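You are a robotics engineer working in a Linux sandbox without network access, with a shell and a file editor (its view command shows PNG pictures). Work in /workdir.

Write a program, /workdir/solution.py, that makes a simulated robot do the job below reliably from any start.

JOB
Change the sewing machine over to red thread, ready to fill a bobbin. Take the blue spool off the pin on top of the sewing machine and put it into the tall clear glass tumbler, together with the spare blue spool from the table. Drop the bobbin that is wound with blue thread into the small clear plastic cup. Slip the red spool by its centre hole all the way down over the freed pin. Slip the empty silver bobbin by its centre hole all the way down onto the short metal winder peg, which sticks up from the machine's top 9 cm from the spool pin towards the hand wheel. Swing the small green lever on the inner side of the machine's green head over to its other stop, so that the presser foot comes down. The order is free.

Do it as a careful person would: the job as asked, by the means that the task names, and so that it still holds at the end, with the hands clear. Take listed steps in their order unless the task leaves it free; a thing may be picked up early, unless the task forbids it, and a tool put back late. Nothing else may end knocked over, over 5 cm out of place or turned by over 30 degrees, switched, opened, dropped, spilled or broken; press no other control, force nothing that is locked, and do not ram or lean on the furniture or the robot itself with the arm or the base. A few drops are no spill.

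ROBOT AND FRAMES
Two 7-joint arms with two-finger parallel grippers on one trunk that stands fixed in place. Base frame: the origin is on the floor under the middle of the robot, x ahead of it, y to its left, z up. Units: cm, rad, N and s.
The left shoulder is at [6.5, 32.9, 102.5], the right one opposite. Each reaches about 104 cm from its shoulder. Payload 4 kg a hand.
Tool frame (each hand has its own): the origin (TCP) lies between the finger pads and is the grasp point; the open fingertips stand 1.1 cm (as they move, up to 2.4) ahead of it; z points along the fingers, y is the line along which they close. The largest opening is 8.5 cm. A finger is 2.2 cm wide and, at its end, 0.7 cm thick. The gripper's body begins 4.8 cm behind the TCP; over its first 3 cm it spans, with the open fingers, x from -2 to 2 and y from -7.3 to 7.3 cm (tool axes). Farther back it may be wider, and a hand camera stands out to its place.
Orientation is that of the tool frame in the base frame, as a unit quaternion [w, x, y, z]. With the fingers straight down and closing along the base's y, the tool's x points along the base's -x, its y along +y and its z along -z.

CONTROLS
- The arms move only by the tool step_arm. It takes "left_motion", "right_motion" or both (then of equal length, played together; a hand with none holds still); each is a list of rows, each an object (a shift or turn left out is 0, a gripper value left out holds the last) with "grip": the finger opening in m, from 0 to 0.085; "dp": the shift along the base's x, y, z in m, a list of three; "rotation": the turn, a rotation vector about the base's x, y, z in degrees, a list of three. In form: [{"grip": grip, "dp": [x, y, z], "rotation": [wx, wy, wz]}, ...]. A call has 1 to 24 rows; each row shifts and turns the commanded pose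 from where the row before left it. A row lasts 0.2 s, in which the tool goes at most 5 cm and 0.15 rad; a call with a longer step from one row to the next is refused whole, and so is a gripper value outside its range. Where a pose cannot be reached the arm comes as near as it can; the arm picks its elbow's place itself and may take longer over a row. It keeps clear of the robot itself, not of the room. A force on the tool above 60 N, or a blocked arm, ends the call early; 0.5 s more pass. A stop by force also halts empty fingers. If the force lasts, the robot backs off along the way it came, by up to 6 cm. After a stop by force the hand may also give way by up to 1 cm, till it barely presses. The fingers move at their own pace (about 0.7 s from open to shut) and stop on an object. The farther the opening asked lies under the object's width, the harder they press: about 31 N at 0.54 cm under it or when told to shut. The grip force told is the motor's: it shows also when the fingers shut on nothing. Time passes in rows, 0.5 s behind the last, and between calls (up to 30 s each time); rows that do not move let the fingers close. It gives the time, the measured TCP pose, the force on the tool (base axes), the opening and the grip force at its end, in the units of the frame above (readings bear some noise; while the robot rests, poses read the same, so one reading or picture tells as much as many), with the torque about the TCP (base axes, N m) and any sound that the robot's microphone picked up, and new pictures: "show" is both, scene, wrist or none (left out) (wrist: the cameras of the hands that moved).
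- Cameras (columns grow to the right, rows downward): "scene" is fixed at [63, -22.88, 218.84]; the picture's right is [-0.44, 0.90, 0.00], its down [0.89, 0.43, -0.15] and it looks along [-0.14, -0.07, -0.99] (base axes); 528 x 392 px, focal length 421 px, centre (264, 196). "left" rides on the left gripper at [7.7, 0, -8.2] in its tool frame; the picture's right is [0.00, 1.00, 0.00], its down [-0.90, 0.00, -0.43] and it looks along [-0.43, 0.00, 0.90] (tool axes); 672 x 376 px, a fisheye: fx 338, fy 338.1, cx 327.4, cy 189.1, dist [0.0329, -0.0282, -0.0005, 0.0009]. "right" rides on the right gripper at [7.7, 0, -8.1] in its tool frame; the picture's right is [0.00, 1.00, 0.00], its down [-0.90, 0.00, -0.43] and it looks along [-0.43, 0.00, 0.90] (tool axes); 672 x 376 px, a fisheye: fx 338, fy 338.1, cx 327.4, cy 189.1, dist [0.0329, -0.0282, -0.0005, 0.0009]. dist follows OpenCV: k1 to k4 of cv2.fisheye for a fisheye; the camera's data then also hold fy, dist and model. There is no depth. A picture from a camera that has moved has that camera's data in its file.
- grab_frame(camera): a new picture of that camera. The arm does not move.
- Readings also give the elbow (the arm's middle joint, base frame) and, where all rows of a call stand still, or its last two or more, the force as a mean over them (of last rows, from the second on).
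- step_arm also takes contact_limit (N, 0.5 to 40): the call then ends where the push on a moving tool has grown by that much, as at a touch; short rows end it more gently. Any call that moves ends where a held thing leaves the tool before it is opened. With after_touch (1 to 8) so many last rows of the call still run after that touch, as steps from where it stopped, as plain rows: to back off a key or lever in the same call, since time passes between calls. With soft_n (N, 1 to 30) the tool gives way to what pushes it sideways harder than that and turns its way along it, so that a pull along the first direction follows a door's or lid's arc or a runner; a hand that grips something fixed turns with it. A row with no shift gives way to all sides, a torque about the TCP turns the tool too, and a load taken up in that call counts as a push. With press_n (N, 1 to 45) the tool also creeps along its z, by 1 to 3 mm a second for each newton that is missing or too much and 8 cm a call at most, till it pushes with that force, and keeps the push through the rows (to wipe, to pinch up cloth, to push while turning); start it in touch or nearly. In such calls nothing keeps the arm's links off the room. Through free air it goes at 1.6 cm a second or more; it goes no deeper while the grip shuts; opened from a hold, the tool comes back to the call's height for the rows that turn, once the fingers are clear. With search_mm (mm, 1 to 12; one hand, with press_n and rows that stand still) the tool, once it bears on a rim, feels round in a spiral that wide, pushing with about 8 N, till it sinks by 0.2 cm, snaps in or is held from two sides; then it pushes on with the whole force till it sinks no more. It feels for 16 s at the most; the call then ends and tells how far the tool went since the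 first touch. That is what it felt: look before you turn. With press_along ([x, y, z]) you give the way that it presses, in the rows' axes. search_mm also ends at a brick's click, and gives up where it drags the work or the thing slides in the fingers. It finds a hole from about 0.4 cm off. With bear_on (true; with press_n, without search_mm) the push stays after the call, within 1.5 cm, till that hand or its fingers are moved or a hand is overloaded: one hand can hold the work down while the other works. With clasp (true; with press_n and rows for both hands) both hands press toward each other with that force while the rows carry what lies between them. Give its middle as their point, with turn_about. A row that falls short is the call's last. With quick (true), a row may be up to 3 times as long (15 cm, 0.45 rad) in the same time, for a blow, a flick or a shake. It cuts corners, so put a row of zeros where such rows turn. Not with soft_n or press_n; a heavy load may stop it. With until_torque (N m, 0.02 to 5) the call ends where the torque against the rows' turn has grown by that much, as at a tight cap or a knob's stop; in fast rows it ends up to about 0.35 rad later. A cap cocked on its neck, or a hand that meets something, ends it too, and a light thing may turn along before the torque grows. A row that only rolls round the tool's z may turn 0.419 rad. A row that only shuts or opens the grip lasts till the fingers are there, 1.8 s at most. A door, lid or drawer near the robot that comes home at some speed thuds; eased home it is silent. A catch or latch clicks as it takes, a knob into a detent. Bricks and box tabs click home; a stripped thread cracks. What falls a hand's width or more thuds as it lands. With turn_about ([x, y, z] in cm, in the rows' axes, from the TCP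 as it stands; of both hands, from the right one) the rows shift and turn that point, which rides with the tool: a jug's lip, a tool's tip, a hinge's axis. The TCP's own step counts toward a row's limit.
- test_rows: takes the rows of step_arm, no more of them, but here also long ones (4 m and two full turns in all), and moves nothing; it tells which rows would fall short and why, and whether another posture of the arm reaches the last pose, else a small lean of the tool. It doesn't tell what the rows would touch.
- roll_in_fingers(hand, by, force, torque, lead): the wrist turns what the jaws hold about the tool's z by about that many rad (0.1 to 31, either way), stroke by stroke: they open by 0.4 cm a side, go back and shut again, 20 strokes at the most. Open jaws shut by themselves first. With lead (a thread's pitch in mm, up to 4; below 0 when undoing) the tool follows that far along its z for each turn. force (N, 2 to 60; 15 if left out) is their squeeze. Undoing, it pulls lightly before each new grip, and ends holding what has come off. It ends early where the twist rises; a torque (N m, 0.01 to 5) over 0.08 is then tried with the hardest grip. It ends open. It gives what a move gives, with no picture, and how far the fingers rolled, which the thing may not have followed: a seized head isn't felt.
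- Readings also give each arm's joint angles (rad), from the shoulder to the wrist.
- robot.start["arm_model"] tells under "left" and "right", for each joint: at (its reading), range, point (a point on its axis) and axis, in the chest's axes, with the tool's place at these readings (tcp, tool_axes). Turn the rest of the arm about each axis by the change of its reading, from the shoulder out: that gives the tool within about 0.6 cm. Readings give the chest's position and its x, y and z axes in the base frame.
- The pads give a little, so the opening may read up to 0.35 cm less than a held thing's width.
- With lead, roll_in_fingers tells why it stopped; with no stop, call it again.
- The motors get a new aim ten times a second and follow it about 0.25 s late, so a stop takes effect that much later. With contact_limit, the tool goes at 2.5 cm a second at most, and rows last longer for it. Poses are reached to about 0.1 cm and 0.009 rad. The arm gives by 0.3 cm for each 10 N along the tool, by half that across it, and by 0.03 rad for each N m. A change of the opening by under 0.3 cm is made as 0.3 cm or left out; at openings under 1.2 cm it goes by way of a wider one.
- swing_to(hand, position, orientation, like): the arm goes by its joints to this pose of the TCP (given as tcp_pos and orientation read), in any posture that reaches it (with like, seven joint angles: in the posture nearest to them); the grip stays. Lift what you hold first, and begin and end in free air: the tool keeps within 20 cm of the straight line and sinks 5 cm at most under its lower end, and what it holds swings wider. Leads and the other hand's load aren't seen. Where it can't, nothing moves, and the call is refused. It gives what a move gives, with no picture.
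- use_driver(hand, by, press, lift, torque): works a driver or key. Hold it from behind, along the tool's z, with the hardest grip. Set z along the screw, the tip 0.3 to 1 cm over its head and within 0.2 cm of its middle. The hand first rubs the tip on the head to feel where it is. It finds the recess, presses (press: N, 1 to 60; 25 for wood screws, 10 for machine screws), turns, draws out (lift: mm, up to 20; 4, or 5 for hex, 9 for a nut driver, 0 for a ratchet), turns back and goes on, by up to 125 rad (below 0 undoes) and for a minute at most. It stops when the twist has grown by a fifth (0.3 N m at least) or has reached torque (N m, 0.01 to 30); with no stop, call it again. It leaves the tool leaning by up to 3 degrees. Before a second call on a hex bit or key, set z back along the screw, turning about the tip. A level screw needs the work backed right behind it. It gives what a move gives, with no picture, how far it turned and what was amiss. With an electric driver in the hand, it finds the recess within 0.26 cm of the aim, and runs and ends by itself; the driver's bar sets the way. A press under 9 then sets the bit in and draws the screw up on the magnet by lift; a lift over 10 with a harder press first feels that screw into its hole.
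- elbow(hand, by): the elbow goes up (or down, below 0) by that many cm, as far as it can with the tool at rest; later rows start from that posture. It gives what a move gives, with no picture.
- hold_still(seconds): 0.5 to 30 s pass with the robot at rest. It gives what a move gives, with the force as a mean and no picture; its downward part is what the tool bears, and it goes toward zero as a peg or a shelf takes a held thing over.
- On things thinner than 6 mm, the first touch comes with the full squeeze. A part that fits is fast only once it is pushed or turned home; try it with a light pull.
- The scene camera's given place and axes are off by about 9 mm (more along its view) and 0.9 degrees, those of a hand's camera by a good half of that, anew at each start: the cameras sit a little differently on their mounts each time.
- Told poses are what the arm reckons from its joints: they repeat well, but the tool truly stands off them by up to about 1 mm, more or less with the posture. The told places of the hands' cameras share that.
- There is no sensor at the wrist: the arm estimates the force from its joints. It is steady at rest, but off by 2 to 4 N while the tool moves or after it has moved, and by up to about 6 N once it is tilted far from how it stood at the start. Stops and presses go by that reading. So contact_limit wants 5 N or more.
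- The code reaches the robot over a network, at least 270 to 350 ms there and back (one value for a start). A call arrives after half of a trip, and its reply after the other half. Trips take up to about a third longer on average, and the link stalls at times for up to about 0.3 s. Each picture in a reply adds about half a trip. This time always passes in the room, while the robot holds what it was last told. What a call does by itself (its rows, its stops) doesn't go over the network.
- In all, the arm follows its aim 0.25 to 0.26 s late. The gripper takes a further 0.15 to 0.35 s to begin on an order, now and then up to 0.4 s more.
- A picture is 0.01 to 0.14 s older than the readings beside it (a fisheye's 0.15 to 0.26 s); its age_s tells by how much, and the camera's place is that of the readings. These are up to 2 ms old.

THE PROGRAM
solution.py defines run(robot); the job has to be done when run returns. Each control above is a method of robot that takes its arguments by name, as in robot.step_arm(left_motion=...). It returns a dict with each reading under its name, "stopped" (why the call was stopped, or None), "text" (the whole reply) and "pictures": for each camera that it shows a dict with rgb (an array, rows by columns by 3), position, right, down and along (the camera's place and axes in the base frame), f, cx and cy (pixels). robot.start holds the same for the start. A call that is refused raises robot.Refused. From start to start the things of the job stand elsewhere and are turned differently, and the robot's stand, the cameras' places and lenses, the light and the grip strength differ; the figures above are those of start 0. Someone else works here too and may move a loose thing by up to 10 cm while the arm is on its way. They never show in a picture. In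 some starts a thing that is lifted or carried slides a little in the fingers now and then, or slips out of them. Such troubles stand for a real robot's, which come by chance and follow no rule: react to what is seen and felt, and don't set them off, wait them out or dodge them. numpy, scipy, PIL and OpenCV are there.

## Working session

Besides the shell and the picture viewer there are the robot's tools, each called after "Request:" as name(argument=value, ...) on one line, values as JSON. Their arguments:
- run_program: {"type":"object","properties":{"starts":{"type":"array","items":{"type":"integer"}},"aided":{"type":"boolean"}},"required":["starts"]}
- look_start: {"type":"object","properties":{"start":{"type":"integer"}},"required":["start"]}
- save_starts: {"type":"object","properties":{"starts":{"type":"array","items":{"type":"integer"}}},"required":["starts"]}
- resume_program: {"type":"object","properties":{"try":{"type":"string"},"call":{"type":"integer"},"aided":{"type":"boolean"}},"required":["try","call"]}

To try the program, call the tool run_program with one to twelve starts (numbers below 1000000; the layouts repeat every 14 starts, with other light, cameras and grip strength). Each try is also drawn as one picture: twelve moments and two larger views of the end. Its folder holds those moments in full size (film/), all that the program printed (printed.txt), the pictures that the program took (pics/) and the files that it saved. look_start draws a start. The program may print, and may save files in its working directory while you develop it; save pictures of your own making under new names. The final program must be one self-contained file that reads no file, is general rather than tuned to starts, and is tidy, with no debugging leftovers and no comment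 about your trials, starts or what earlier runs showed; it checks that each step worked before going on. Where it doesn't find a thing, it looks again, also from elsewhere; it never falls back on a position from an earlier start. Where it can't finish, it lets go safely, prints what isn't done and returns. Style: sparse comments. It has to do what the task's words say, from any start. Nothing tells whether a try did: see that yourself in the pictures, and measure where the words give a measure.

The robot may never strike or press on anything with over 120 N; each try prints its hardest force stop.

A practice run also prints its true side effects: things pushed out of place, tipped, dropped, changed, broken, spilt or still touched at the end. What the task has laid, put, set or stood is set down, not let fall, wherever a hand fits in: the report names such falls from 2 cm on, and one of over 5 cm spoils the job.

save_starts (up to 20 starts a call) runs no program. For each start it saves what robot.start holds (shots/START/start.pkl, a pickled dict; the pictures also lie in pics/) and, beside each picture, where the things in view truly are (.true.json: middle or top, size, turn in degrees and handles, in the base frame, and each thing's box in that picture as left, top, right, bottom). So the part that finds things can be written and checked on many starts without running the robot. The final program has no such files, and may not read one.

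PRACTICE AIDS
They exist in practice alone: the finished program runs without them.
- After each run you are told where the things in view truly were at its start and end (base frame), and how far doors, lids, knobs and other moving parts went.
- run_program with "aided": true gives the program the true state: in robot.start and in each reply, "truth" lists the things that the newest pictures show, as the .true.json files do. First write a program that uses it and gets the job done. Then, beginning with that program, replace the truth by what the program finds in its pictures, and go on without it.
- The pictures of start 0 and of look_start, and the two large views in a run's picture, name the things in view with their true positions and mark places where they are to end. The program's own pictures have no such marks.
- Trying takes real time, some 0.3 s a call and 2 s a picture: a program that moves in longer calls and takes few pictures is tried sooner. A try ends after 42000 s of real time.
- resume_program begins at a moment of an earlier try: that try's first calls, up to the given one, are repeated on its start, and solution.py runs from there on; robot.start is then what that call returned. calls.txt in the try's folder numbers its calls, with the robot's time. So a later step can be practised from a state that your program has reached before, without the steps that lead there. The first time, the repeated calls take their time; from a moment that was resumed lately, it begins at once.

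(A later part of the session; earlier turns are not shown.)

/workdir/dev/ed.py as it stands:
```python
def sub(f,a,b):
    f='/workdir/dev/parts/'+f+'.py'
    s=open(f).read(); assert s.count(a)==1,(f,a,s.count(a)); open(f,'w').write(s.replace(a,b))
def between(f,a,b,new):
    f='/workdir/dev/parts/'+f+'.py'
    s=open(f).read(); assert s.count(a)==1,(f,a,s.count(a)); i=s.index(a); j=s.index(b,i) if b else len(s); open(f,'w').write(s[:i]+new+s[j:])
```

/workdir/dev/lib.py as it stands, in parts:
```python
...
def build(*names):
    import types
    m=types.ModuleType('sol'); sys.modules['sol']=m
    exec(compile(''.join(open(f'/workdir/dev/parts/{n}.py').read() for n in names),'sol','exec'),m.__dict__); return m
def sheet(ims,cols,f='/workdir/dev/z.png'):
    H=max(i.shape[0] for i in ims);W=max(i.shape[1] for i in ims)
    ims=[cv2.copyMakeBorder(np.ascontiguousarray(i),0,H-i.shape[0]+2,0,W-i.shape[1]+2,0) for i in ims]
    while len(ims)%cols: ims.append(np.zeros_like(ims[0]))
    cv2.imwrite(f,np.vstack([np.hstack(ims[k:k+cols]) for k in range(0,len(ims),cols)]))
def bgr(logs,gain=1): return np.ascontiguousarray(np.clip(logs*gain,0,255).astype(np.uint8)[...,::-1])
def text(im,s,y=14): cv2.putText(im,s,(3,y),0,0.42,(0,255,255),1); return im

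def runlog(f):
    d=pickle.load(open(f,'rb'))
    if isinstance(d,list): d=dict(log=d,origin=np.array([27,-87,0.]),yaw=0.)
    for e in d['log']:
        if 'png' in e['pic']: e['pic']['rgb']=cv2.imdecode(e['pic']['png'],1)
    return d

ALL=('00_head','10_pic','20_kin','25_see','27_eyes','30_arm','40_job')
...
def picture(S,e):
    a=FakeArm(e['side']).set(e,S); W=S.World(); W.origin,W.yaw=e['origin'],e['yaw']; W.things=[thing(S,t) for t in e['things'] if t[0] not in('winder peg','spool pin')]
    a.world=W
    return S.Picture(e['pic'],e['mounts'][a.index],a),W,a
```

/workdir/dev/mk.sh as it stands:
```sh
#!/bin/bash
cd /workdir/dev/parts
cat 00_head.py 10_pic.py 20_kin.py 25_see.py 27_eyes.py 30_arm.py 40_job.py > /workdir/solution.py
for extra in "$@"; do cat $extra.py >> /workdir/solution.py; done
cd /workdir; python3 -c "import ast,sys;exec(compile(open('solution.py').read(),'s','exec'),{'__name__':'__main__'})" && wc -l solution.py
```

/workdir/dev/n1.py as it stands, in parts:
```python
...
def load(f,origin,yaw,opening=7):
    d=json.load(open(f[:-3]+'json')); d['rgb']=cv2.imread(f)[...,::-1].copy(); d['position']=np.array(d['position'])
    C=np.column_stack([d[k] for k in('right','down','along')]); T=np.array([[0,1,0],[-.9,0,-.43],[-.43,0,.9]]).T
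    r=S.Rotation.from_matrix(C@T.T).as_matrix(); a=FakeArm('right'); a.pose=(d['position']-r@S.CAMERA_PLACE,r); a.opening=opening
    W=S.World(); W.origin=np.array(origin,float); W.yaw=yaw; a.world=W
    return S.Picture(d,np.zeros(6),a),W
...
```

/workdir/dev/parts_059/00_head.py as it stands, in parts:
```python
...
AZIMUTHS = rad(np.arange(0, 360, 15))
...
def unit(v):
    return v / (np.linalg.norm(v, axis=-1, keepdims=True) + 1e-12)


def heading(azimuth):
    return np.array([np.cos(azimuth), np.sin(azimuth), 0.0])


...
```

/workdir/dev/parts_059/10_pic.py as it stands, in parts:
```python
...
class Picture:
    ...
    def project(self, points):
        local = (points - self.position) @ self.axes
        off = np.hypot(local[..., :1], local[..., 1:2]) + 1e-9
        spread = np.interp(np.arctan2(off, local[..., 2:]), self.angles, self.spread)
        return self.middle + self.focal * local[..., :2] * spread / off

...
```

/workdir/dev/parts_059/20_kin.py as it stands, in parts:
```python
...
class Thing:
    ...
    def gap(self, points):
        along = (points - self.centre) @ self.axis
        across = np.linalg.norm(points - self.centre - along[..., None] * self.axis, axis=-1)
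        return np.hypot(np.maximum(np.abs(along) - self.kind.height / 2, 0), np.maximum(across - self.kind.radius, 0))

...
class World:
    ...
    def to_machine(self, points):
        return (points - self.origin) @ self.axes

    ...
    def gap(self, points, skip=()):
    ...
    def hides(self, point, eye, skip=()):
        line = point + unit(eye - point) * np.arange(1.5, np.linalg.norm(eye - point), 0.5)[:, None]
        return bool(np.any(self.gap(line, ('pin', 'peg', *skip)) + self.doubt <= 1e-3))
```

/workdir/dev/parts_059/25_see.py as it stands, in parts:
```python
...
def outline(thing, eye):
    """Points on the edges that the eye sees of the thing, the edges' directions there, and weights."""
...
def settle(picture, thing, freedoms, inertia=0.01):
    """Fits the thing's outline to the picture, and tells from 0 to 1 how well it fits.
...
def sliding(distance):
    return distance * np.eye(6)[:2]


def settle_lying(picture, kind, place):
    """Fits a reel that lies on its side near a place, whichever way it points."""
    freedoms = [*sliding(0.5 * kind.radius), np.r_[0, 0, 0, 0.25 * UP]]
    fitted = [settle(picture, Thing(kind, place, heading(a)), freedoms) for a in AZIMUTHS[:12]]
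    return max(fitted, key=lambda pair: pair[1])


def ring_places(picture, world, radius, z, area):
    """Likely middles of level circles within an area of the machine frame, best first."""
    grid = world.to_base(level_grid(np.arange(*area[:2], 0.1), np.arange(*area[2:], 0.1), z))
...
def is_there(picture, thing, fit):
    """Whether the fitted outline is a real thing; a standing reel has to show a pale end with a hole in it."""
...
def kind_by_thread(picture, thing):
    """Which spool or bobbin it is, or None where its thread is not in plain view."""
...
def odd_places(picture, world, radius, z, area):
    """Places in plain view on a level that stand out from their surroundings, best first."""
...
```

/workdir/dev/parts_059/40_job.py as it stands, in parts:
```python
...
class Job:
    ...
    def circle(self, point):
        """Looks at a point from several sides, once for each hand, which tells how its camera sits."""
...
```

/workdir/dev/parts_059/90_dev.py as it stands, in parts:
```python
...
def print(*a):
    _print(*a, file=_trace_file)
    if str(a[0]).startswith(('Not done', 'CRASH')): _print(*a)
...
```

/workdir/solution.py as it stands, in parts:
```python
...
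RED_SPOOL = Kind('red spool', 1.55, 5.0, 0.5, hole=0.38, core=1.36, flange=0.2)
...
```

View /workdir/dev/z.png

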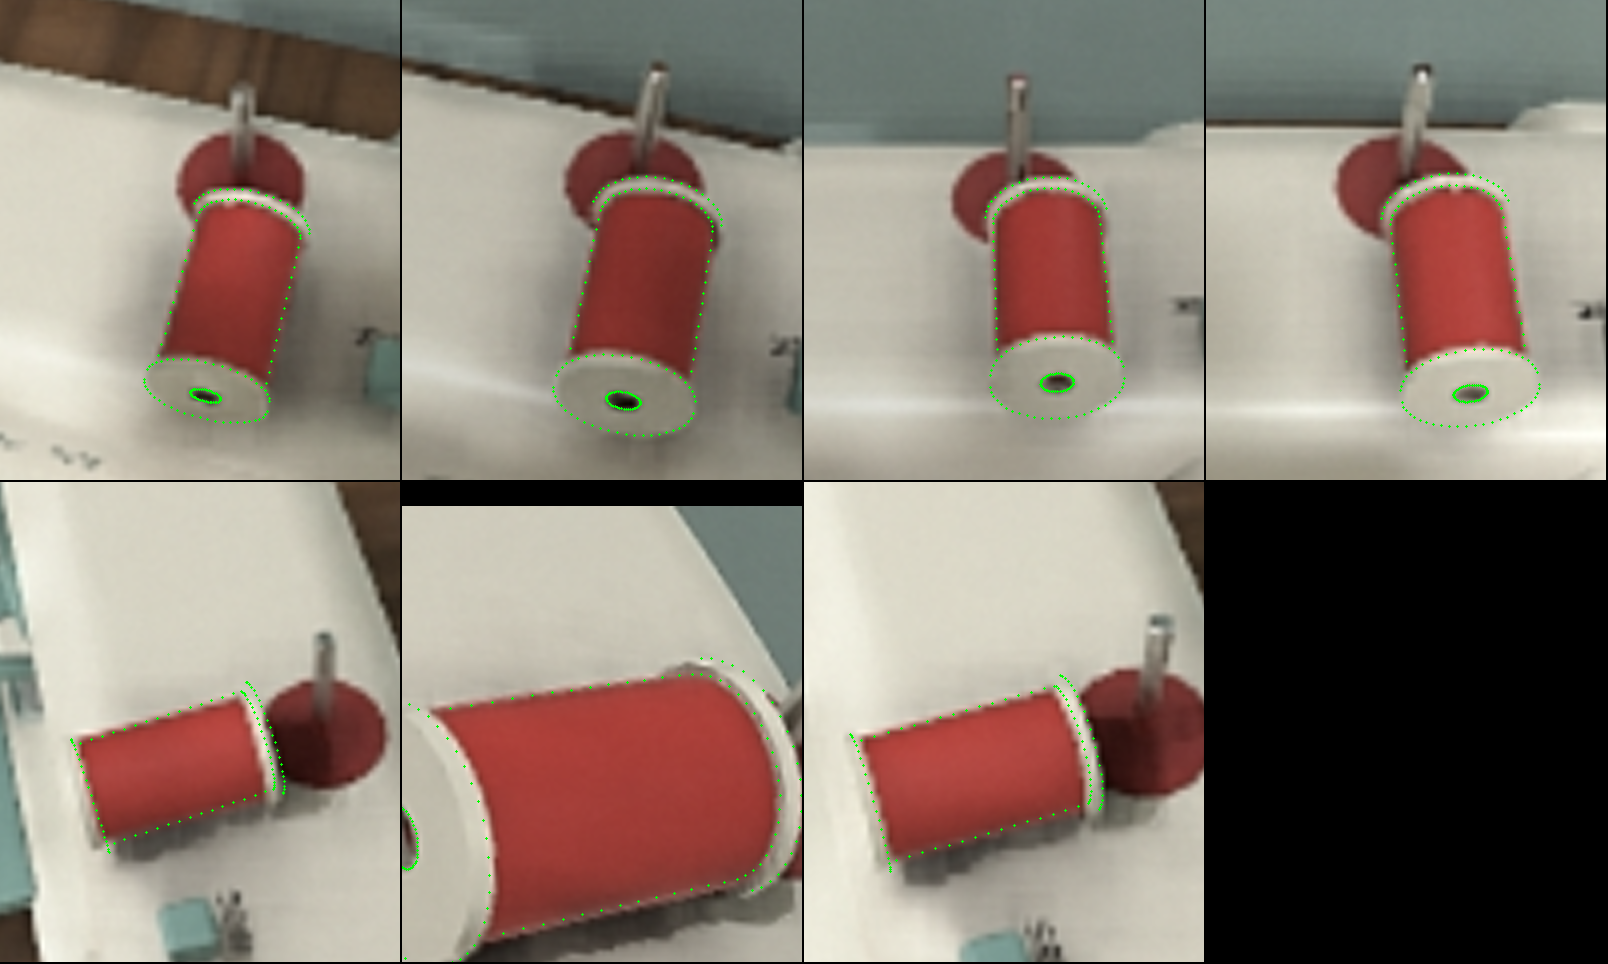

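```bash
cd /workdir/dev; python3 - <<'E'
from ed import *
sub('25_see', """    fitted = [settle(picture, Thing(kind, place, heading(a)), freedoms) for a in AZIMUTHS[:12]]
    return max(fitted, key=lambda pair: pair[1])
""", """    fitted = [settle(picture, Thing(kind, place, heading(a)), freedoms) for a in AZIMUTHS[:12]]
    best, _ = max(fitted, key=lambda pair: pair[1])
    for slide in (-0.25 * kind.height, 0.25 * kind.height):
        fitted.append(settle(picture, Thing(kind, best.centre + slide * best.axis, best.axis), freedoms))
    return max(fitted, key=lambda pair: pair[1])
""")
E
python3 n1.py | grep "^[0-9]"
cat > n2.py <<'E'
import os; os.environ['OMP_NUM_THREADS']=os.environ['OPENBLAS_NUM_THREADS']='1'
from lib import *
cv2.setNumThreads(1)
from multiprocessing import Pool
S=build(*ALL)
def one(f):
    out=[]; L=runlog(f)['log']
    for k,e in enumerate(L):
        if e['side']=='scene' or k<5: continue
        P,W,a=picture(S,e)
        for kind in (S.RED_SPOOL,S.BLUE_BOBBIN):
          for level,area in S.LEVELS:
            for place in S.odd_places(P,W,kind.radius,level+.87*kind.radius,area)[:7]:
                fr=[*S.sliding(0.5*kind.radius),np.r_[0,0,0,0.25*S.UP]]
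                old=max((S.settle(P,S.Thing(kind,place,S.heading(z)),fr) for z in S.AZIMUTHS[:12]),key=lambda p:p[1]); b=old[0]
                new=max([old]+[S.settle(P,S.Thing(kind,b.centre+s*kind.height*b.axis,b.axis),fr) for s in(-.25,.25)],key=lambda p:p[1])
                def ok(t,fit):
                    if not(fit>.58 and S.is_there(P,t,fit)): return None
                    through=t.top+[[0],[2]]*S.unit(t.top-P.position)
                    if W.hides(t.top,P.position) or any(x.gap(through).min()<.5 for x in W.things): return None
                    kk=S.kind_by_thread(P,t); return kk and kk.name
                o,n=ok(*old),ok(*new)
                if o or n:
                    c=P.project(new[0].centre).astype(int); im=cv2.copyMakeBorder(bgr(P.rgb),90,90,90,90,0)
                    pts,_,w=S.outline(new[0],P.position)
                    for q in P.project(pts[w>0])[::3]: cv2.circle(im,tuple((q+90.5).astype(int).tolist()),0,(0,255,0),-1)
                    out.append((f.split('/')[-2],k,o,n,round(old[1],2),round(new[1],2),W.to_machine(new[0].centre),im[c[1]+30:c[1]+150,c[0]+30:c[0]+150].copy()))
    return len(L),out
if __name__=='__main__':
    R=Pool(2).map(one,sorted(sum((glob.glob(f'../runs/{g}*/log.pkl') for g in sys.argv[1:]),[])),1)
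    print(sum(r[0] for r in R),'pictures'); R=sum((r[1] for r in R),[]); pickle.dump(R,open('n2.pkl','wb'))
    print('both',sum(bool(r[2] and r[3]) for r in R))
    for r in R:
        if r[2]!=r[3]: print(r[:7])
E
time python3 n2.py 056_start104[0-5]
```

```text
176 [(array([ -1.09,   4.51, 110.35]), array([-0.02,  1.  ,  0.  ]))]
197 [(array([ -1.08,   4.44, 110.35]), array([-0.03,  1.  ,  0.  ]))]
207 [(array([ -1.04,   4.59, 110.35]), array([-0.03,  1.  ,  0.  ]))]
230 [(array([ -1.07,   4.55, 110.35]), array([-0.03,  1.  ,  0.  ]))]
240 [(array([ -0.97,   4.14, 110.35]), array([0., 1., 0.])), (array([ -1.04,   3.84, 110.35]), array([0.13, 0.99, 0.  ])), (array([ -0.98,  -0.19, 110.35]), array([-0.06,  1.  ,  0.  ]))]
257 [(array([ -1.01,   4.04, 110.35]), array([-0.03,  1.  ,  0.  ]))]
261 [(array([ -0.98,   4.12, 110.35]), array([-0.07,  1.  ,  0.  ])), (array([ -0.98,   4.12, 110.35]), array([-0.06,  1.  ,  0.  ]))]
Still running in the background as job /tmp/bash_jobs.1000/7de6a59e3e99 (pid 12165).
```

```bash
tail -n +8 /tmp/bash_jobs.1000/7de6a59e3e99/stdout; cd /workdir/dev; python3 - <<'E'
from lib import *
R=pickle.load(open('n2.pkl','rb'))
print(len(R))
for r in R: print(r[:7])
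if R: sheet([text(text(cv2.resize(r[7],(200,200)),f'{r[0][-4:]} {r[1]} {r[3]}'),f'{r[4]} {r[5]}',28) for r in R[:40]],8)
E
```

```text
297 pictures
both 7
('056_start1042', 7, None, 'blue bobbin', 0.56, 0.61, array([31.75, 22.73, 80.91]))
('056_start1044', 19, None, 'blue bobbin', 0.57, 0.59, array([ 19.63,  -3.39, 109.91]))
9
('056_start1040', 7, 'blue bobbin', 'blue bobbin', 0.68, 0.68, array([26.04, 32.99, 80.91]))
('056_start1040', 7, 'empty bobbin', 'empty bobbin', 0.61, 0.61, array([36.75, 30.43, 80.91]))
('056_start1041', 7, 'blue bobbin', 'blue bobbin', 0.62, 0.63, array([27.29, 25.94, 80.91]))
('056_start1041', 7, 'blue bobbin', 'blue bobbin', 0.61, 0.61, array([32.5 , 24.44, 80.91]))
('056_start1042', 7, None, 'blue bobbin', 0.56, 0.61, array([31.75, 22.73, 80.91]))
('056_start1042', 7, 'empty bobbin', 'empty bobbin', 0.66, 0.66, array([13.94, 30.1 , 80.91]))
('056_start1043', 33, 'empty bobbin', 'empty bobbin', 0.59, 0.59, array([-5.29, 23.49, 80.91]))
('056_start1044', 19, None, 'blue bobbin', 0.57, 0.59, array([ 19.63,  -3.39, 109.91]))
('056_start1044', 19, 'blue bobbin', 'blue bobbin', 0.59, 0.6, array([ 18.18,  -3.5 , 109.91]))
```

```bash
cd /workdir/dev; python3 - <<'E'
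from ed import *
sub('25_see', """    for slide in (-0.25 * kind.height, 0.25 * kind.height):
""", """    for slide in (-1.25, 1.25) if kind.height == RED_SPOOL.height else ():
""")
sub('25_see', """    \"\"\"Fits a reel that lies on its side near a place, whichever way it points.\"\"\"""",
"""    \"\"\"Fits a reel that lies near a place, whichever way it points; a spool may lie farther off along its axis.\"\"\"""")
E
./mk.sh; awk 'length>120' ../solution.py; python3 n1.py | grep "^[0-9]" | cut -c1-80; diff sol_059.py ../solution.py
```

```text
2000 solution.py
176 [(array([ -1.09,   4.51, 110.35]), array([-0.02,  1.  ,  0.  ]))]
197 [(array([ -1.08,   4.44, 110.35]), array([-0.03,  1.  ,  0.  ]))]
207 [(array([ -1.04,   4.59, 110.35]), array([-0.03,  1.  ,  0.  ]))]
230 [(array([ -1.07,   4.55, 110.35]), array([-0.03,  1.  ,  0.  ]))]
240 [(array([ -0.97,   4.14, 110.35]), array([0., 1., 0.])), (array([ -1.04,   3
257 [(array([ -1.01,   4.04, 110.35]), array([-0.03,  1.  ,  0.  ]))]
261 [(array([ -0.98,   4.12, 110.35]), array([-0.07,  1.  ,  0.  ])), (array([ -
591c591
<     """Fits a reel that lies on its side near a place, whichever way it points."""
---
>     """Fits a reel that lies near a place, whichever way it points; a spool may lie farther off along its axis."""
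593a594,596
>     best, _ = max(fitted, key=lambda pair: pair[1])
>     for slide in (-1.25, 1.25) if kind.height == RED_SPOOL.height else ():
>         fitted.append(settle(picture, Thing(kind, best.centre + slide * best.axis, best.axis), freedoms))
```

Request:
run_program(starts=[2006])

```text
start 2006: the program ran to its end; ended at 404 s after 243 calls; force stops 0; side effects: none; picture: runs/061_start2006/film.png
truly, at the start (base frame, cm): thread spool middle [47.0, -57.0, 111.5], turned 90.0 degrees; tumbler middle [63.7, -22.8, 84.6], turned 169.0 degrees; thread spool middle [72.0, -24.5, 82.5], turned 80.0 degrees; bobbin middle [83.9, -26.7, 80.6], turned -144.0 degrees; dosing cup middle [88.2, -43.0, 82.6], turned -64.0 degrees; thread spool middle [44.2, -22.6, 82.5], turned -134.0 degrees; spool pin top [47.0, -57.0, 109.1], turned 180.0 degrees; bobbin middle [50.0, -29.4, 80.6], turned 167.0 degrees; bobbin winder top [38.5, -55.0, 109.4], turned 180.0 degrees; presser foot lever middle [59.7, -49.1, 97.7], turned to 50.0 degrees (shut 0.0, open 50.0); sewing machine hand wheel middle [29.6, -55.0, 102.5], turned to -0.0 degrees (shut 0.0, open 360.0); sewing machine plug middle [25.0, -83.7, 100.0], turned -180.0 degrees; bobbin winder spindle middle [38.5, -55.0, 109.7], turned to 0.0 degrees (shut 0.0, open 360.0); bobbin winder slider middle [41.8, -52.1, 109.8], slid to 0.0 (shut 0.0, open 2.0); sewing machine speed dial middle [37.5, -46.9, 99.0], turned to 55.0 degrees (shut 0.0, open 110.0); sewing machine cord middle [28.2, -76.4, 84.1]
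truly, at the end (base frame, cm): thread spool middle [65.3, -23.2, 83.7], turned 130.0 degrees; tumbler middle [63.8, -22.8, 84.6], turned 170.0 degrees; thread spool middle [62.4, -22.3, 83.7], turned 94.0 degrees; bobbin middle [87.8, -42.2, 81.3], turned -34.0 degrees; dosing cup middle [88.2, -43.0, 82.6], turned -65.0 degrees; thread spool middle [47.0, -57.0, 111.5], turned -135.0 degrees; spool pin top [47.0, -57.0, 109.1], turned -180.0 degrees; bobbin middle [38.5, -55.0, 110.0], turned 120.0 degrees; bobbin winder top [38.5, -55.0, 109.4], turned -176.0 degrees; presser foot lever middle [59.7, -49.2, 96.0], turned to -0.0 degrees (shut 0.0, open 50.0); sewing machine hand wheel middle [29.6, -55.0, 102.5], turned to 0.0 degrees (shut 0.0, open 360.0); sewing machine plug middle [25.0, -83.7, 100.0], turned -180.0 degrees; bobbin winder slider middle [41.8, -52.1, 109.8], slid to 0.0 (shut 0.0, open 2.0); sewing machine speed dial middle [37.5, -46.9, 99.0], turned to 55.0 degrees (shut 0.0, open 110.0); sewing machine cord middle [28.2, -76.4, 84.1]; sewing machine middle [56.0, -50.8, 96.7], turned -180.0 degrees
truly, parts that move: presser foot lever turns from 0 (shut) to 50 (open) degrees: 50 at the start, -0 to 50 on the way, -0 at the end; sewing machine hand wheel turns from 0 (shut) to 360 (open) degrees: -0 at the start, -0 to -0 on the way, 0 at the end; bobbin winder spindle turns from 0 (shut) to 360 (open) degrees: 0 at the start, 0 to 3.9 on the way, 3.9 at the end; bobbin winder slider slides from 0 (shut) to 20 (open) mm: 0 at the start, 0 to 0 on the way, 0 at the end; sewing machine speed dial turns from 0 (shut) to 110 (open) degrees: 55 at the start, 55 to 55 on the way, 55 at the end; sewing machine run button slides from 0 (shut) to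 3 (open) mm: -0 at the start, -0 to -0 on the way, -0 at the end; sewing machine power switch turns from 0 (shut) to 50 (open) degrees: -0 at the start, -0 to -0 on the way, -0 at the end; needle drawer slides from 0 (shut) to 336 (open) mm: 0 at the start, 0 to 0 on the way, 0 at the end
```

```bash
cd /workdir/dev; cp ../solution.py sol_061.py; cp -r parts parts_061; md5sum ../solution.py
```

```text
fbeb8e2a0ec2040a4fe1349fe9e641e9  ../solution.py
```

Request:
run_program(starts=[2018,2019,2020,2021,2022,2023,2024,2025,2026,2027,2028,2029])

```text
start 2018: the program ran to its end; ended at 416 s after 264 calls; force stops 0; side effects: none; picture: runs/062_start2018/film.png
truly, at the start (base frame, cm): thread spool middle [66.5, -63.6, 111.5], turned 135.0 degrees; tumbler middle [54.7, -28.3, 84.6], turned -110.0 degrees; thread spool middle [65.9, -23.1, 82.5], turned -90.0 degrees; bobbin middle [70.3, -25.0, 80.6], turned -138.0 degrees; dosing cup middle [75.4, -14.3, 82.6], turned 58.0 degrees; thread spool middle [40.0, -40.8, 82.5], turned -164.0 degrees; spool pin top [66.5, -63.6, 109.1], turned -135.0 degrees; bobbin middle [43.5, -35.4, 80.6], turned -166.0 degrees; bobbin winder top [59.0, -68.2, 109.4], turned -135.0 degrees; presser foot lever middle [69.9, -49.1, 97.7], turned to 50.0 degrees (shut 0.0, open 50.0); thimble middle [28.3, -56.6, 81.0], turned 135.0 degrees; sewing machine speed dial middle [52.6, -63.2, 99.0], turned to 55.0 degrees (shut 0.0, open 110.0); sewing machine hand wheel middle [52.7, -74.6, 102.5], turned to -0.0 degrees (shut 0.0, open 360.0); sewing machine power switch middle [50.5, -65.3, 90.5], turned to -0.0 degrees (shut 0.0, open 50.0); bobbin winder spindle middle [59.0, -68.2, 109.7], turned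 to 0.0 degrees (shut 0.0, open 360.0); bobbin winder slider middle [59.3, -63.9, 109.8], slid to 0.0 (shut 0.0, open 2.0)
truly, at the end (base frame, cm): thread spool middle [55.9, -27.3, 83.7], turned -157.0 degrees; tumbler middle [54.8, -28.3, 84.6], turned -110.0 degrees; thread spool middle [53.7, -29.4, 83.7], turned -95.0 degrees; bobbin middle [74.8, -13.7, 81.3], turned -141.0 degrees; dosing cup middle [75.4, -14.3, 82.6], turned 58.0 degrees; thread spool middle [66.4, -63.7, 111.5], turned 145.0 degrees; spool pin top [66.5, -63.6, 109.1], turned -135.0 degrees; bobbin middle [59.0, -68.2, 110.0], turned 119.0 degrees; bobbin winder top [59.0, -68.2, 109.4], turned -160.0 degrees; presser foot lever middle [70.0, -49.1, 96.0], turned to -0.0 degrees (shut 0.0, open 50.0); thimble middle [28.3, -56.6, 81.0], turned 135.0 degrees; sewing machine hand wheel middle [52.7, -74.6, 102.5], turned to -0.0 degrees (shut 0.0, open 360.0); sewing machine speed dial middle [52.6, -63.2, 99.0], turned to 55.0 degrees (shut 0.0, open 110.0); sewing machine power switch middle [50.5, -65.3, 90.5], turned to -0.0 degrees (shut 0.0, open 50.0); bobbin winder slider middle [59.3, -63.9, 109.8], slid to 0.0 (shut 0.0, open 2.0)
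truly, parts that move: presser foot lever turns from 0 (shut) to 50 (open) degrees: 50 at the start, -0 to 50 on the way, -0 at the end; sewing machine speed dial turns from 0 (shut) to 110 (open) degrees: 55 at the start, 55 to 55 on the way, 55 at the end; sewing machine hand wheel turns from 0 (shut) to 360 (open) degrees: -0 at the start, -0 to -0 on the way, -0 at the end; sewing machine power switch turns from 0 (shut) to 50 (open) degrees: -0 at the start, -0 to -0 on the way, -0 at the end; bobbin winder spindle turns from 0 (shut) to 360 (open) degrees: 0 at the start, -39.8 to 0 on the way, -25.5 at the end; bobbin winder slider slides from 0 (shut) to 20 (open) mm: 0 at the start, 0 to 0 on the way, 0 at the end; sewing machine run button slides from 0 (shut) to 3 (open) mm: -0 at the start, -0 to -0 on the way, -0 at the end; bobbin cover slides from 0 (shut) to 36 (open) mm: 0 at the start, 0 to 0 on the way, 0 at the end

start 2019: the program ran to its end; ended at 414 s after 258 calls; force stops 0; side effects: none; picture: runs/062_start2019/film.png
truly, at the start (base frame, cm): thread spool middle [27.0, -87.0, 111.5], turned 90.0 degrees; tumbler middle [39.8, -59.8, 84.6], turned -176.0 degrees; thread spool middle [56.9, -56.0, 82.5], turned -73.0 degrees; bobbin middle [63.3, -66.1, 80.6], turned 96.0 degrees; dosing cup middle [65.4, -59.0, 82.6], turned 169.0 degrees; thread spool middle [19.8, -51.7, 82.5], turned 80.0 degrees; spool pin top [27.0, -87.0, 109.1], turned 180.0 degrees; bobbin middle [36.2, -52.8, 80.6], turned -55.0 degrees; bobbin winder top [18.5, -85.0, 109.4], turned 180.0 degrees; presser foot lever middle [39.7, -79.1, 97.7], turned to 50.0 degrees (shut 0.0, open 50.0)
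truly, at the end (base frame, cm): thread spool middle [40.8, -58.6, 83.7], turned -176.0 degrees; tumbler middle [39.8, -59.8, 84.6], turned -176.0 degrees; thread spool middle [38.7, -60.9, 83.7], turned -73.0 degrees; bobbin middle [65.9, -58.7, 81.3], turned 170.0 degrees; dosing cup middle [65.4, -59.0, 82.6], turned 169.0 degrees; thread spool middle [27.0, -87.0, 111.5], turned 5.0 degrees; spool pin top [27.0, -87.0, 109.1], turned -180.0 degrees; bobbin middle [18.5, -85.0, 110.0], turned -59.0 degrees; bobbin winder top [18.5, -85.0, 109.4], turned 178.0 degrees; presser foot lever middle [39.7, -79.2, 96.0], turned to -0.0 degrees (shut 0.0, open 50.0)
truly, parts that move: presser foot lever turns from 0 (shut) to 50 (open) degrees: 50 at the start, -0 to 50 on the way, -0 at the end; bobbin winder slider slides from 0 (shut) to 20 (open) mm: 0 at the start, 0 to 0 on the way, 0 at the end; sewing machine run button slides from 0 (shut) to 3 (open) mm: -0 at the start, -0 to -0 on the way, -0 at the end; bobbin winder spindle turns from 0 (shut) to 360 (open) degrees: 0 at the start, -2.5 to 0.1 on the way, -2.5 at the end; sewing machine speed dial turns from 0 (shut) to 110 (open) degrees: 55 at the start, 55 to 55 on the way, 55 at the end; sewing machine needle bar slides from 0 (shut) to 14 (open) mm: -0 at the start, -0 to -0 on the way, -0 at the end; sewing machine hand wheel turns from 0 (shut) to 360 (open) degrees: -0 at the start, -0 to -0 on the way, -0 at the end; sewing machine power switch turns from 0 (shut) to 50 (open) degrees: -0 at the start, -0 to -0 on the way, -0 at the end
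Trouble: the blue bobbin left the fingers

start 2020: the program ran to its end; ended at 411 s after 244 calls; force stops 0; side effects: none; picture: runs/062_start2020/film.png
truly, at the start (base frame, cm): thread spool middle [47.0, -57.0, 111.5], turned 90.0 degrees; tumbler middle [63.7, -22.8, 84.6], turned 169.0 degrees; thread spool middle [72.0, -24.5, 82.5], turned 80.0 degrees; bobbin middle [83.9, -26.7, 80.6], turned -144.0 degrees; dosing cup middle [88.2, -43.0, 82.6], turned -64.0 degrees; thread spool middle [44.2, -22.6, 82.5], turned -134.0 degrees; spool pin top [47.0, -57.0, 109.1], turned 180.0 degrees; bobbin middle [50.0, -29.4, 80.6], turned 167.0 degrees; bobbin winder top [38.5, -55.0, 109.4], turned 180.0 degrees; presser foot lever middle [59.7, -49.1, 97.7], turned to 50.0 degrees (shut 0.0, open 50.0); sewing machine hand wheel middle [29.6, -55.0, 102.5], turned to -0.0 degrees (shut 0.0, open 360.0); sewing machine plug middle [25.0, -83.7, 100.0], turned -180.0 degrees; bobbin winder spindle middle [38.5, -55.0, 109.7], turned to 0.0 degrees (shut 0.0, open 360.0); bobbin winder slider middle [41.8, -52.1, 109.8], slid to 0.0 (shut 0.0, open 2.0); sewing machine speed dial middle [37.5, -46.9, 99.0], turned to 55.0 degrees (shut 0.0, open 110.0); sewing machine cord middle [28.2, -76.4, 84.1]
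truly, at the end (base frame, cm): thread spool middle [65.3, -23.2, 83.7], turned 150.0 degrees; tumbler middle [63.7, -22.8, 84.6], turned 169.0 degrees; thread spool middle [62.2, -22.4, 83.7], turned 86.0 degrees; bobbin middle [89.4, -43.4, 81.0], turned -170.0 degrees; dosing cup middle [88.2, -43.0, 82.6], turned -65.0 degrees; thread spool middle [47.0, -57.0, 111.5], turned -134.0 degrees; spool pin top [47.0, -57.0, 109.1], turned -180.0 degrees; bobbin middle [38.5, -55.0, 110.0], turned 120.0 degrees; bobbin winder top [38.5, -55.0, 109.4], turned -172.0 degrees; presser foot lever middle [59.7, -49.2, 96.0], turned to -0.0 degrees (shut 0.0, open 50.0); sewing machine hand wheel middle [29.6, -55.0, 102.5], turned to -0.0 degrees (shut 0.0, open 360.0); sewing machine plug middle [25.0, -83.7, 100.0], turned -180.0 degrees; bobbin winder slider middle [41.8, -52.1, 109.8], slid to 0.0 (shut 0.0, open 2.0); sewing machine speed dial middle [37.5, -46.9, 99.0], turned to 55.0 degrees (shut 0.0, open 110.0); sewing machine cord middle [28.2, -76.4, 84.1]; thread spool middle [41.1, -81.6, 130.5], turned -169.0 degrees
truly, parts that move: presser foot lever turns from 0 (shut) to 50 (open) degrees: 50 at the start, -0 to 50 on the way, -0 at the end; sewing machine hand wheel turns from 0 (shut) to 360 (open) degrees: -0 at the start, -0 to -0 on the way, -0 at the end; bobbin winder spindle turns from 0 (shut) to 360 (open) degrees: 0 at the start, 0 to 7.8 on the way, 7.8 at the end; bobbin winder slider slides from 0 (shut) to 20 (open) mm: 0 at the start, 0 to 0 on the way, 0 at the end; sewing machine speed dial turns from 0 (shut) to 110 (open) degrees: 55 at the start, 55 to 55 on the way, 55 at the end; sewing machine power switch turns from 0 (shut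) to 50 (open) degrees: -0 at the start, -0 to -0 on the way, -0 at the end; needle drawer slides from 0 (shut) to 336 (open) mm: 0 at the start, 0 to 0 on the way, 0 at the end; sewing machine run button slides from 0 (shut) to 3 (open) mm: -0 at the start, -0 to -0 on the way, -0 at the end

start 2021: the program ran to its end; ended at 450 s after 269 calls; force stops 0; side effects: none; picture: runs/062_start2021/film.png
truly, at the start (base frame, cm): thread spool middle [73.5, -56.6, 111.5], turned 135.0 degrees; tumbler middle [69.7, -11.7, 84.6], turned 48.0 degrees; thread spool middle [72.6, -19.3, 82.5], turned -156.0 degrees; bobbin middle [79.7, -16.2, 80.6], turned -67.0 degrees; dosing cup middle [80.4, -7.4, 82.6], turned -106.0 degrees; thread spool middle [52.8, -36.8, 82.5], turned -9.0 degrees; spool pin top [73.5, -56.6, 109.1], turned -135.0 degrees; bobbin middle [56.9, -28.5, 80.6], turned 72.0 degrees; bobbin winder top [66.1, -61.2, 109.4], turned -135.0 degrees; presser foot lever middle [76.9, -42.0, 97.7], turned to 50.0 degrees (shut 0.0, open 50.0); sewing machine speed dial middle [59.6, -56.1, 99.0], turned to 55.0 degrees (shut 0.0, open 110.0); thimble middle [35.4, -49.5, 81.0], turned 135.0 degrees; bobbin winder slider middle [66.4, -56.8, 109.8], slid to 0.0 (shut 0.0, open 2.0); sewing machine power switch middle [57.6, -58.3, 90.5], turned to -0.0 degrees (shut 0.0, open 50.0); bobbin winder spindle middle [66.1, -61.2, 109.7], turned to 0.0 degrees (shut 0.0, open 360.0); sewing machine hand wheel middle [59.8, -67.5, 102.5], turned to -0.0 degrees (shut 0.0, open 360.0)
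truly, at the end (base frame, cm): thread spool middle [70.0, -10.2, 83.7], turned -135.0 degrees; tumbler middle [69.6, -11.7, 84.6], turned 48.0 degrees; thread spool middle [69.2, -13.1, 83.7], turned -166.0 degrees; bobbin middle [80.2, -7.7, 81.3], turned 85.0 degrees; dosing cup middle [80.4, -7.4, 82.6], turned -106.0 degrees; thread spool middle [73.5, -56.6, 111.5], turned -58.0 degrees; spool pin top [73.5, -56.6, 109.1], turned -135.0 degrees; bobbin middle [66.1, -61.2, 110.0], turned 30.0 degrees; bobbin winder top [66.1, -61.2, 109.4], turned -135.0 degrees; presser foot lever middle [77.0, -42.1, 96.0], turned to -0.0 degrees (shut 0.0, open 50.0); sewing machine speed dial middle [59.6, -56.1, 99.0], turned to 55.0 degrees (shut 0.0, open 110.0); thimble middle [35.4, -49.5, 81.0], turned 135.0 degrees; bobbin winder slider middle [66.4, -56.8, 109.8], slid to 0.0 (shut 0.0, open 2.0); sewing machine power switch middle [57.6, -58.3, 90.5], turned to -0.0 degrees (shut 0.0, open 50.0); sewing machine hand wheel middle [59.8, -67.5, 102.5], turned to 0.0 degrees (shut 0.0, open 360.0)
truly, parts that move: presser foot lever turns from 0 (shut) to 50 (open) degrees: 50 at the start, -0 to 50 on the way, -0 at the end; sewing machine speed dial turns from 0 (shut) to 110 (open) degrees: 55 at the start, 55 to 55 on the way, 55 at the end; bobbin winder slider slides from 0 (shut) to 20 (open) mm: 0 at the start, 0 to 0 on the way, 0 at the end; sewing machine power switch turns from 0 (shut) to 50 (open) degrees: -0 at the start, -0 to -0 on the way, -0 at the end; bobbin winder spindle turns from 0 (shut) to 360 (open) degrees: 0 at the start, -0.5 to 0 on the way, -0.4 at the end; sewing machine hand wheel turns from 0 (shut) to 360 (open) degrees: -0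 at the start, -0 to -0 on the way, 0 at the end; sewing machine run button slides from 0 (shut) to 3 (open) mm: -0 at the start, -0 to -0 on the way, -0 at the end; bobbin cover slides from 0 (shut) to 36 (open) mm: 0 at the start, 0 to 0 on the way, 0 at the end

start 2022: the program ran to its end; ended at 2106 s after 855 calls; force stops 0; side effects: none; picture: runs/062_start2022/film.png
truly, at the start (base frame, cm): thread spool middle [87.0, 27.0, 111.5], turned 180.0 degrees; tumbler middle [53.0, 40.7, 84.6], turned 85.0 degrees; thread spool middle [62.7, 58.5, 82.5], turned 3.0 degrees; bobbin middle [66.8, 65.1, 80.6], turned 83.0 degrees; dosing cup middle [73.1, 67.9, 82.6], turned -119.0 degrees; thread spool middle [58.6, 26.8, 82.5], turned -163.0 degrees; spool pin top [87.0, 27.0, 109.1], turned -90.0 degrees; bobbin middle [59.1, 33.7, 80.6], turned -144.0 degrees; bobbin winder top [85.0, 18.5, 109.4], turned -90.0 degrees; presser foot lever middle [79.1, 39.7, 97.7], turned to 50.0 degrees (shut 0.0, open 50.0); sewing machine speed dial middle [76.9, 17.5, 99.0], turned to 55.0 degrees (shut 0.0, open 110.0)
truly, at the end (base frame, cm): thread spool middle [54.6, 41.7, 88.3], turned -141.0 degrees; tumbler middle [53.0, 40.7, 84.6], turned 85.0 degrees; thread spool middle [51.7, 40.0, 83.7], turned -9.0 degrees; bobbin middle [72.6, 67.9, 81.0], turned 110.0 degrees; dosing cup middle [73.1, 67.9, 82.6], turned -119.0 degrees; thread spool middle [87.1, 27.0, 111.5], turned -61.0 degrees; spool pin top [87.0, 27.0, 109.1], turned -90.0 degrees; bobbin middle [85.0, 18.5, 110.0], turned 150.0 degrees; bobbin winder top [85.0, 18.5, 109.4], turned 108.0 degrees; presser foot lever middle [79.2, 39.7, 96.0], turned to -0.0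 degrees (shut 0.0, open 50.0); sewing machine speed dial middle [76.8, 17.5, 99.0], turned to 55.0 degrees (shut 0.0, open 110.0); sewing machine run button middle [78.1, 46.0, 98.5], slid to -0.0 (shut 0.0, open 0.3)
truly, parts that move: presser foot lever turns from 0 (shut) to 50 (open) degrees: 50 at the start, -0 to 50 on the way, -0 at the end; sewing machine speed dial turns from 0 (shut) to 110 (open) degrees: 55 at the start, 55 to 55 on the way, 55 at the end; bobbin winder slider slides from 0 (shut) to 20 (open) mm: 0 at the start, 0 to 0 on the way, 0 at the end; bobbin winder spindle turns from 0 (shut) to 360 (open) degrees: 0 at the start, -166.7 to 0.5 on the way, -162.3 at the end; sewing machine hand wheel turns from 0 (shut) to 360 (open) degrees: -0 at the start, -0 to -0 on the way, 0 at the end; sewing machine power switch turns from 0 (shut) to 50 (open) degrees: -0 at the start, -0 to -0 on the way, -0 at the end; sewing machine run button slides from 0 (shut) to 3 (open) mm: -0 at the start, -0 to -0 on the way, -0 at the end; needle drawer slides from 0 (shut) to 336 (open) mm: 0 at the start, 0 to 0 on the way, 0 at the end
Trouble: the spool is not in the tumbler
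Trouble: the spool is not in the tumbler
Trouble: the spool is not in the tumbler
Trouble: the spool is not in the tumbler
Trouble: the spool is not in the tumbler
Trouble: the spool is not in the tumbler
Not done: blue spool from the pin into the tumbler

start 2023: the program ran to its end; ended at 397 s after 236 calls; force stops 0; side effects: none; picture: runs/062_start2023/film.png
truly, at the start (base frame, cm): thread spool middle [46.0, 77.1, 111.5], turned -135.0 degrees; tumbler middle [13.9, 66.4, 84.6], turned 39.0 degrees; thread spool middle [8.3, 75.0, 82.5], turned -147.0 degrees; bobbin middle [4.7, 84.6, 80.6], turned -107.0 degrees; dosing cup middle [-1.8, 75.0, 82.6], turned 14.0 degrees; thread spool middle [24.5, 56.7, 82.5], turned 173.0 degrees; spool pin top [46.0, 77.1, 109.1], turned -45.0 degrees; bobbin middle [16.8, 56.4, 80.6], turned 165.0 degrees; bobbin winder top [50.6, 69.6, 109.4], turned -45.0 degrees; presser foot lever middle [31.4, 80.5, 97.7], turned to 50.0 degrees (shut 0.0, open 50.0); sewing machine run button middle [26.3, 84.2, 98.5], slid to -0.0 (shut 0.0, open 0.3); bobbin winder slider middle [46.2, 69.9, 109.8], slid to 0.0 (shut 0.0, open 2.0); sewing machine speed dial middle [45.5, 63.2, 99.0], turned to 55.0 degrees (shut 0.0, open 110.0); bobbin cover middle [26.7, 84.0, 87.6], slid to 0.0 (shut 0.0, open 3.6); sewing machine middle [35.2, 79.0, 96.7], turned -45.0 degrees; bobbin winder spindle middle [50.6, 69.6, 109.7], turned to 0.0 degrees (shut 0.0, open 360.0)
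truly, at the end (base frame, cm): thread spool middle [12.4, 66.8, 83.7], turned -18.0 degrees; tumbler middle [13.9, 66.4, 84.6], turned 39.0 degrees; thread spool middle [15.5, 66.1, 83.7], turned -135.0 degrees; dosing cup middle [-1.8, 75.0, 82.6], turned 14.0 degrees; thread spool middle [46.0, 77.1, 111.5], turned 120.0 degrees; spool pin top [46.0, 77.1, 109.1], turned -45.0 degrees; bobbin middle [50.6, 69.7, 110.0], turned 105.0 degrees; bobbin winder top [50.6, 69.7, 109.4], turned -42.0 degrees; presser foot lever middle [31.5, 80.6, 96.0], turned to -0.0 degrees (shut 0.0, open 50.0); sewing machine run button middle [26.3, 84.2, 98.5], slid to -0.0 (shut 0.0, open 0.3); bobbin winder slider middle [46.2, 69.9, 109.8], slid to 0.0 (shut 0.0, open 2.0); sewing machine speed dial middle [45.5, 63.2, 99.0], turned to 55.0 degrees (shut 0.0, open 110.0); bobbin cover middle [26.7, 84.0, 87.6], slid to 0.0 (shut 0.0, open 3.6); sewing machine middle [35.2, 79.0, 96.7], turned -45.0 degrees; bobbin winder spindle middle [50.6, 69.7, 109.7], turned to 2.6 degrees (shut 0.0, open 360.0); sewing machine power switch middle [47.7, 61.1, 90.5], turned to -0.0 degrees (shut 0.0, open 50.0)
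truly, parts that move: presser foot lever turns from 0 (shut) to 50 (open) degrees: 50 at the start, -0 to 50 on the way, -0 at the end; sewing machine run button slides from 0 (shut) to 3 (open) mm: -0 at the start, -0 to -0 on the way, -0 at the end; bobbin winder slider slides from 0 (shut) to 20 (open) mm: 0 at the start, 0 to 0 on the way, 0 at the end; sewing machine speed dial turns from 0 (shut) to 110 (open) degrees: 55 at the start, 55 to 55 on the way, 55 at the end; bobbin cover slides from 0 (shut) to 36 (open) mm: 0 at the start, 0 to 0 on the way, 0 at the end; bobbin winder spindle turns from 0 (shut) to 360 (open) degrees: 0 at the start, 0 to 2.6 on the way, 2.6 at the end; sewing machine hand wheel turns from 0 (shut) to 360 (open) degrees: -0 at the start, -0 to -0 on the way, 0 at the end; sewing machine power switch turns from 0 (shut) to 50 (open) degrees: -0 at the start, -0 to -0 on the way, -0 at the end

start 2024: the program ran to its end; ended at 453 s after 266 calls; force stops 0; side effects: none; picture: runs/062_start2024/film.png
truly, at the start (base frame, cm): thread spool middle [12.0, -92.0, 111.5], turned 90.0 degrees; tumbler middle [29.2, -58.9, 84.6], turned 178.0 degrees; thread spool middle [40.1, -63.0, 82.5], turned -115.0 degrees; bobbin middle [45.0, -68.3, 80.6], turned -1.0 degrees; dosing cup middle [52.4, -68.5, 82.6], turned 57.0 degrees; thread spool middle [10.5, -64.2, 82.5], turned 152.0 degrees; spool pin top [12.0, -92.0, 109.1], turned 180.0 degrees; bobbin middle [19.2, -62.3, 80.6], turned -15.0 degrees; bobbin winder top [3.5, -90.0, 109.4], turned 180.0 degrees; presser foot lever middle [24.7, -84.1, 97.7], turned to 50.0 degrees (shut 0.0, open 50.0); bobbin winder slider middle [6.8, -87.1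, 109.8], slid to 0.0 (shut 0.0, open 2.0); sewing machine speed dial middle [2.5, -81.9, 99.0], turned to 55.0 degrees (shut 0.0, open 110.0); bobbin winder spindle middle [3.5, -90.0, 109.7], turned to 0.0 degrees (shut 0.0, open 360.0); sewing machine hand wheel middle [-5.4, -90.0, 102.5], turned to -0.0 degrees (shut 0.0, open 360.0); sewing machine power switch middle [-0.5, -81.9, 90.5], turned to -0.0 degrees (shut 0.0, open 50.0); sewing machine middle [21.0, -85.8, 96.7], turned 180.0 degrees
truly, at the end (base frame, cm): thread spool middle [29.0, -60.4, 83.7], turned 74.0 degrees; tumbler middle [29.2, -58.9, 84.6], turned 178.0 degrees; thread spool middle [29.2, -57.4, 83.7], turned -150.0 degrees; bobbin middle [49.2, -59.4, 81.0], turned 21.0 degrees; dosing cup middle [49.4, -59.5, 82.6], turned 56.0 degrees; thread spool middle [12.0, -92.0, 111.5], turned 101.0 degrees; spool pin top [12.0, -92.0, 109.1], turned 180.0 degrees; bobbin middle [3.5, -90.0, 110.0], turned -30.0 degrees; bobbin winder top [3.5, -90.0, 109.4], turned 176.0 degrees; presser foot lever middle [24.7, -84.2, 96.0], turned to -0.0 degrees (shut 0.0, open 50.0); bobbin winder slider middle [6.8, -87.1, 109.8], slid to 0.0 (shut 0.0, open 2.0); sewing machine speed dial middle [2.5, -81.9, 99.0], turned to 55.0 degrees (shut 0.0, open 110.0); bobbin winder spindle middle [3.5, -90.0, 109.7], turned to -3.5 degrees (shut 0.0, open 360.0); sewing machine hand wheel middle [-5.4, -90.0, 102.5], turned to 0.0 degrees (shut 0.0, open 360.0); sewing machine power switch middle [-0.5, -81.9, 90.5], turned to -0.0 degrees (shut 0.0, open 50.0); sewing machine middle [21.0, -85.7, 96.7], turned 180.0 degrees
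truly, parts that move: presser foot lever turns from 0 (shut) to 50 (open) degrees: 50 at the start, -0 to 50 on the way, -0 at the end; bobbin winder slider slides from 0 (shut) to 20 (open) mm: 0 at the start, 0 to 0 on the way, 0 at the end; sewing machine speed dial turns from 0 (shut) to 110 (open) degrees: 55 at the start, 55 to 55 on the way, 55 at the end; bobbin winder spindle turns from 0 (shut) to 360 (open) degrees: 0 at the start, -8 to 0.8 on the way, -3.5 at the end; sewing machine hand wheel turns from 0 (shut) to 360 (open) degrees: -0 at the start, -0 to -0 on the way, 0 at the end; sewing machine power switch turns from 0 (shut) to 50 (open) degrees: -0 at the start, -0 to -0 on the way, -0 at the end; sewing machine run button slides from 0 (shut) to 3 (open) mm: -0 at the start, -0 to -0 on the way, -0 at the end; bobbin cover slides from 0 (shut) to 36 (open) mm: 0 at the start, 0 to 0 on the way, 0 at the end

start 2025: the program ran to its end; ended at 401 s after 242 calls; force stops 0; side effects: none; picture: runs/062_start2025/film.png
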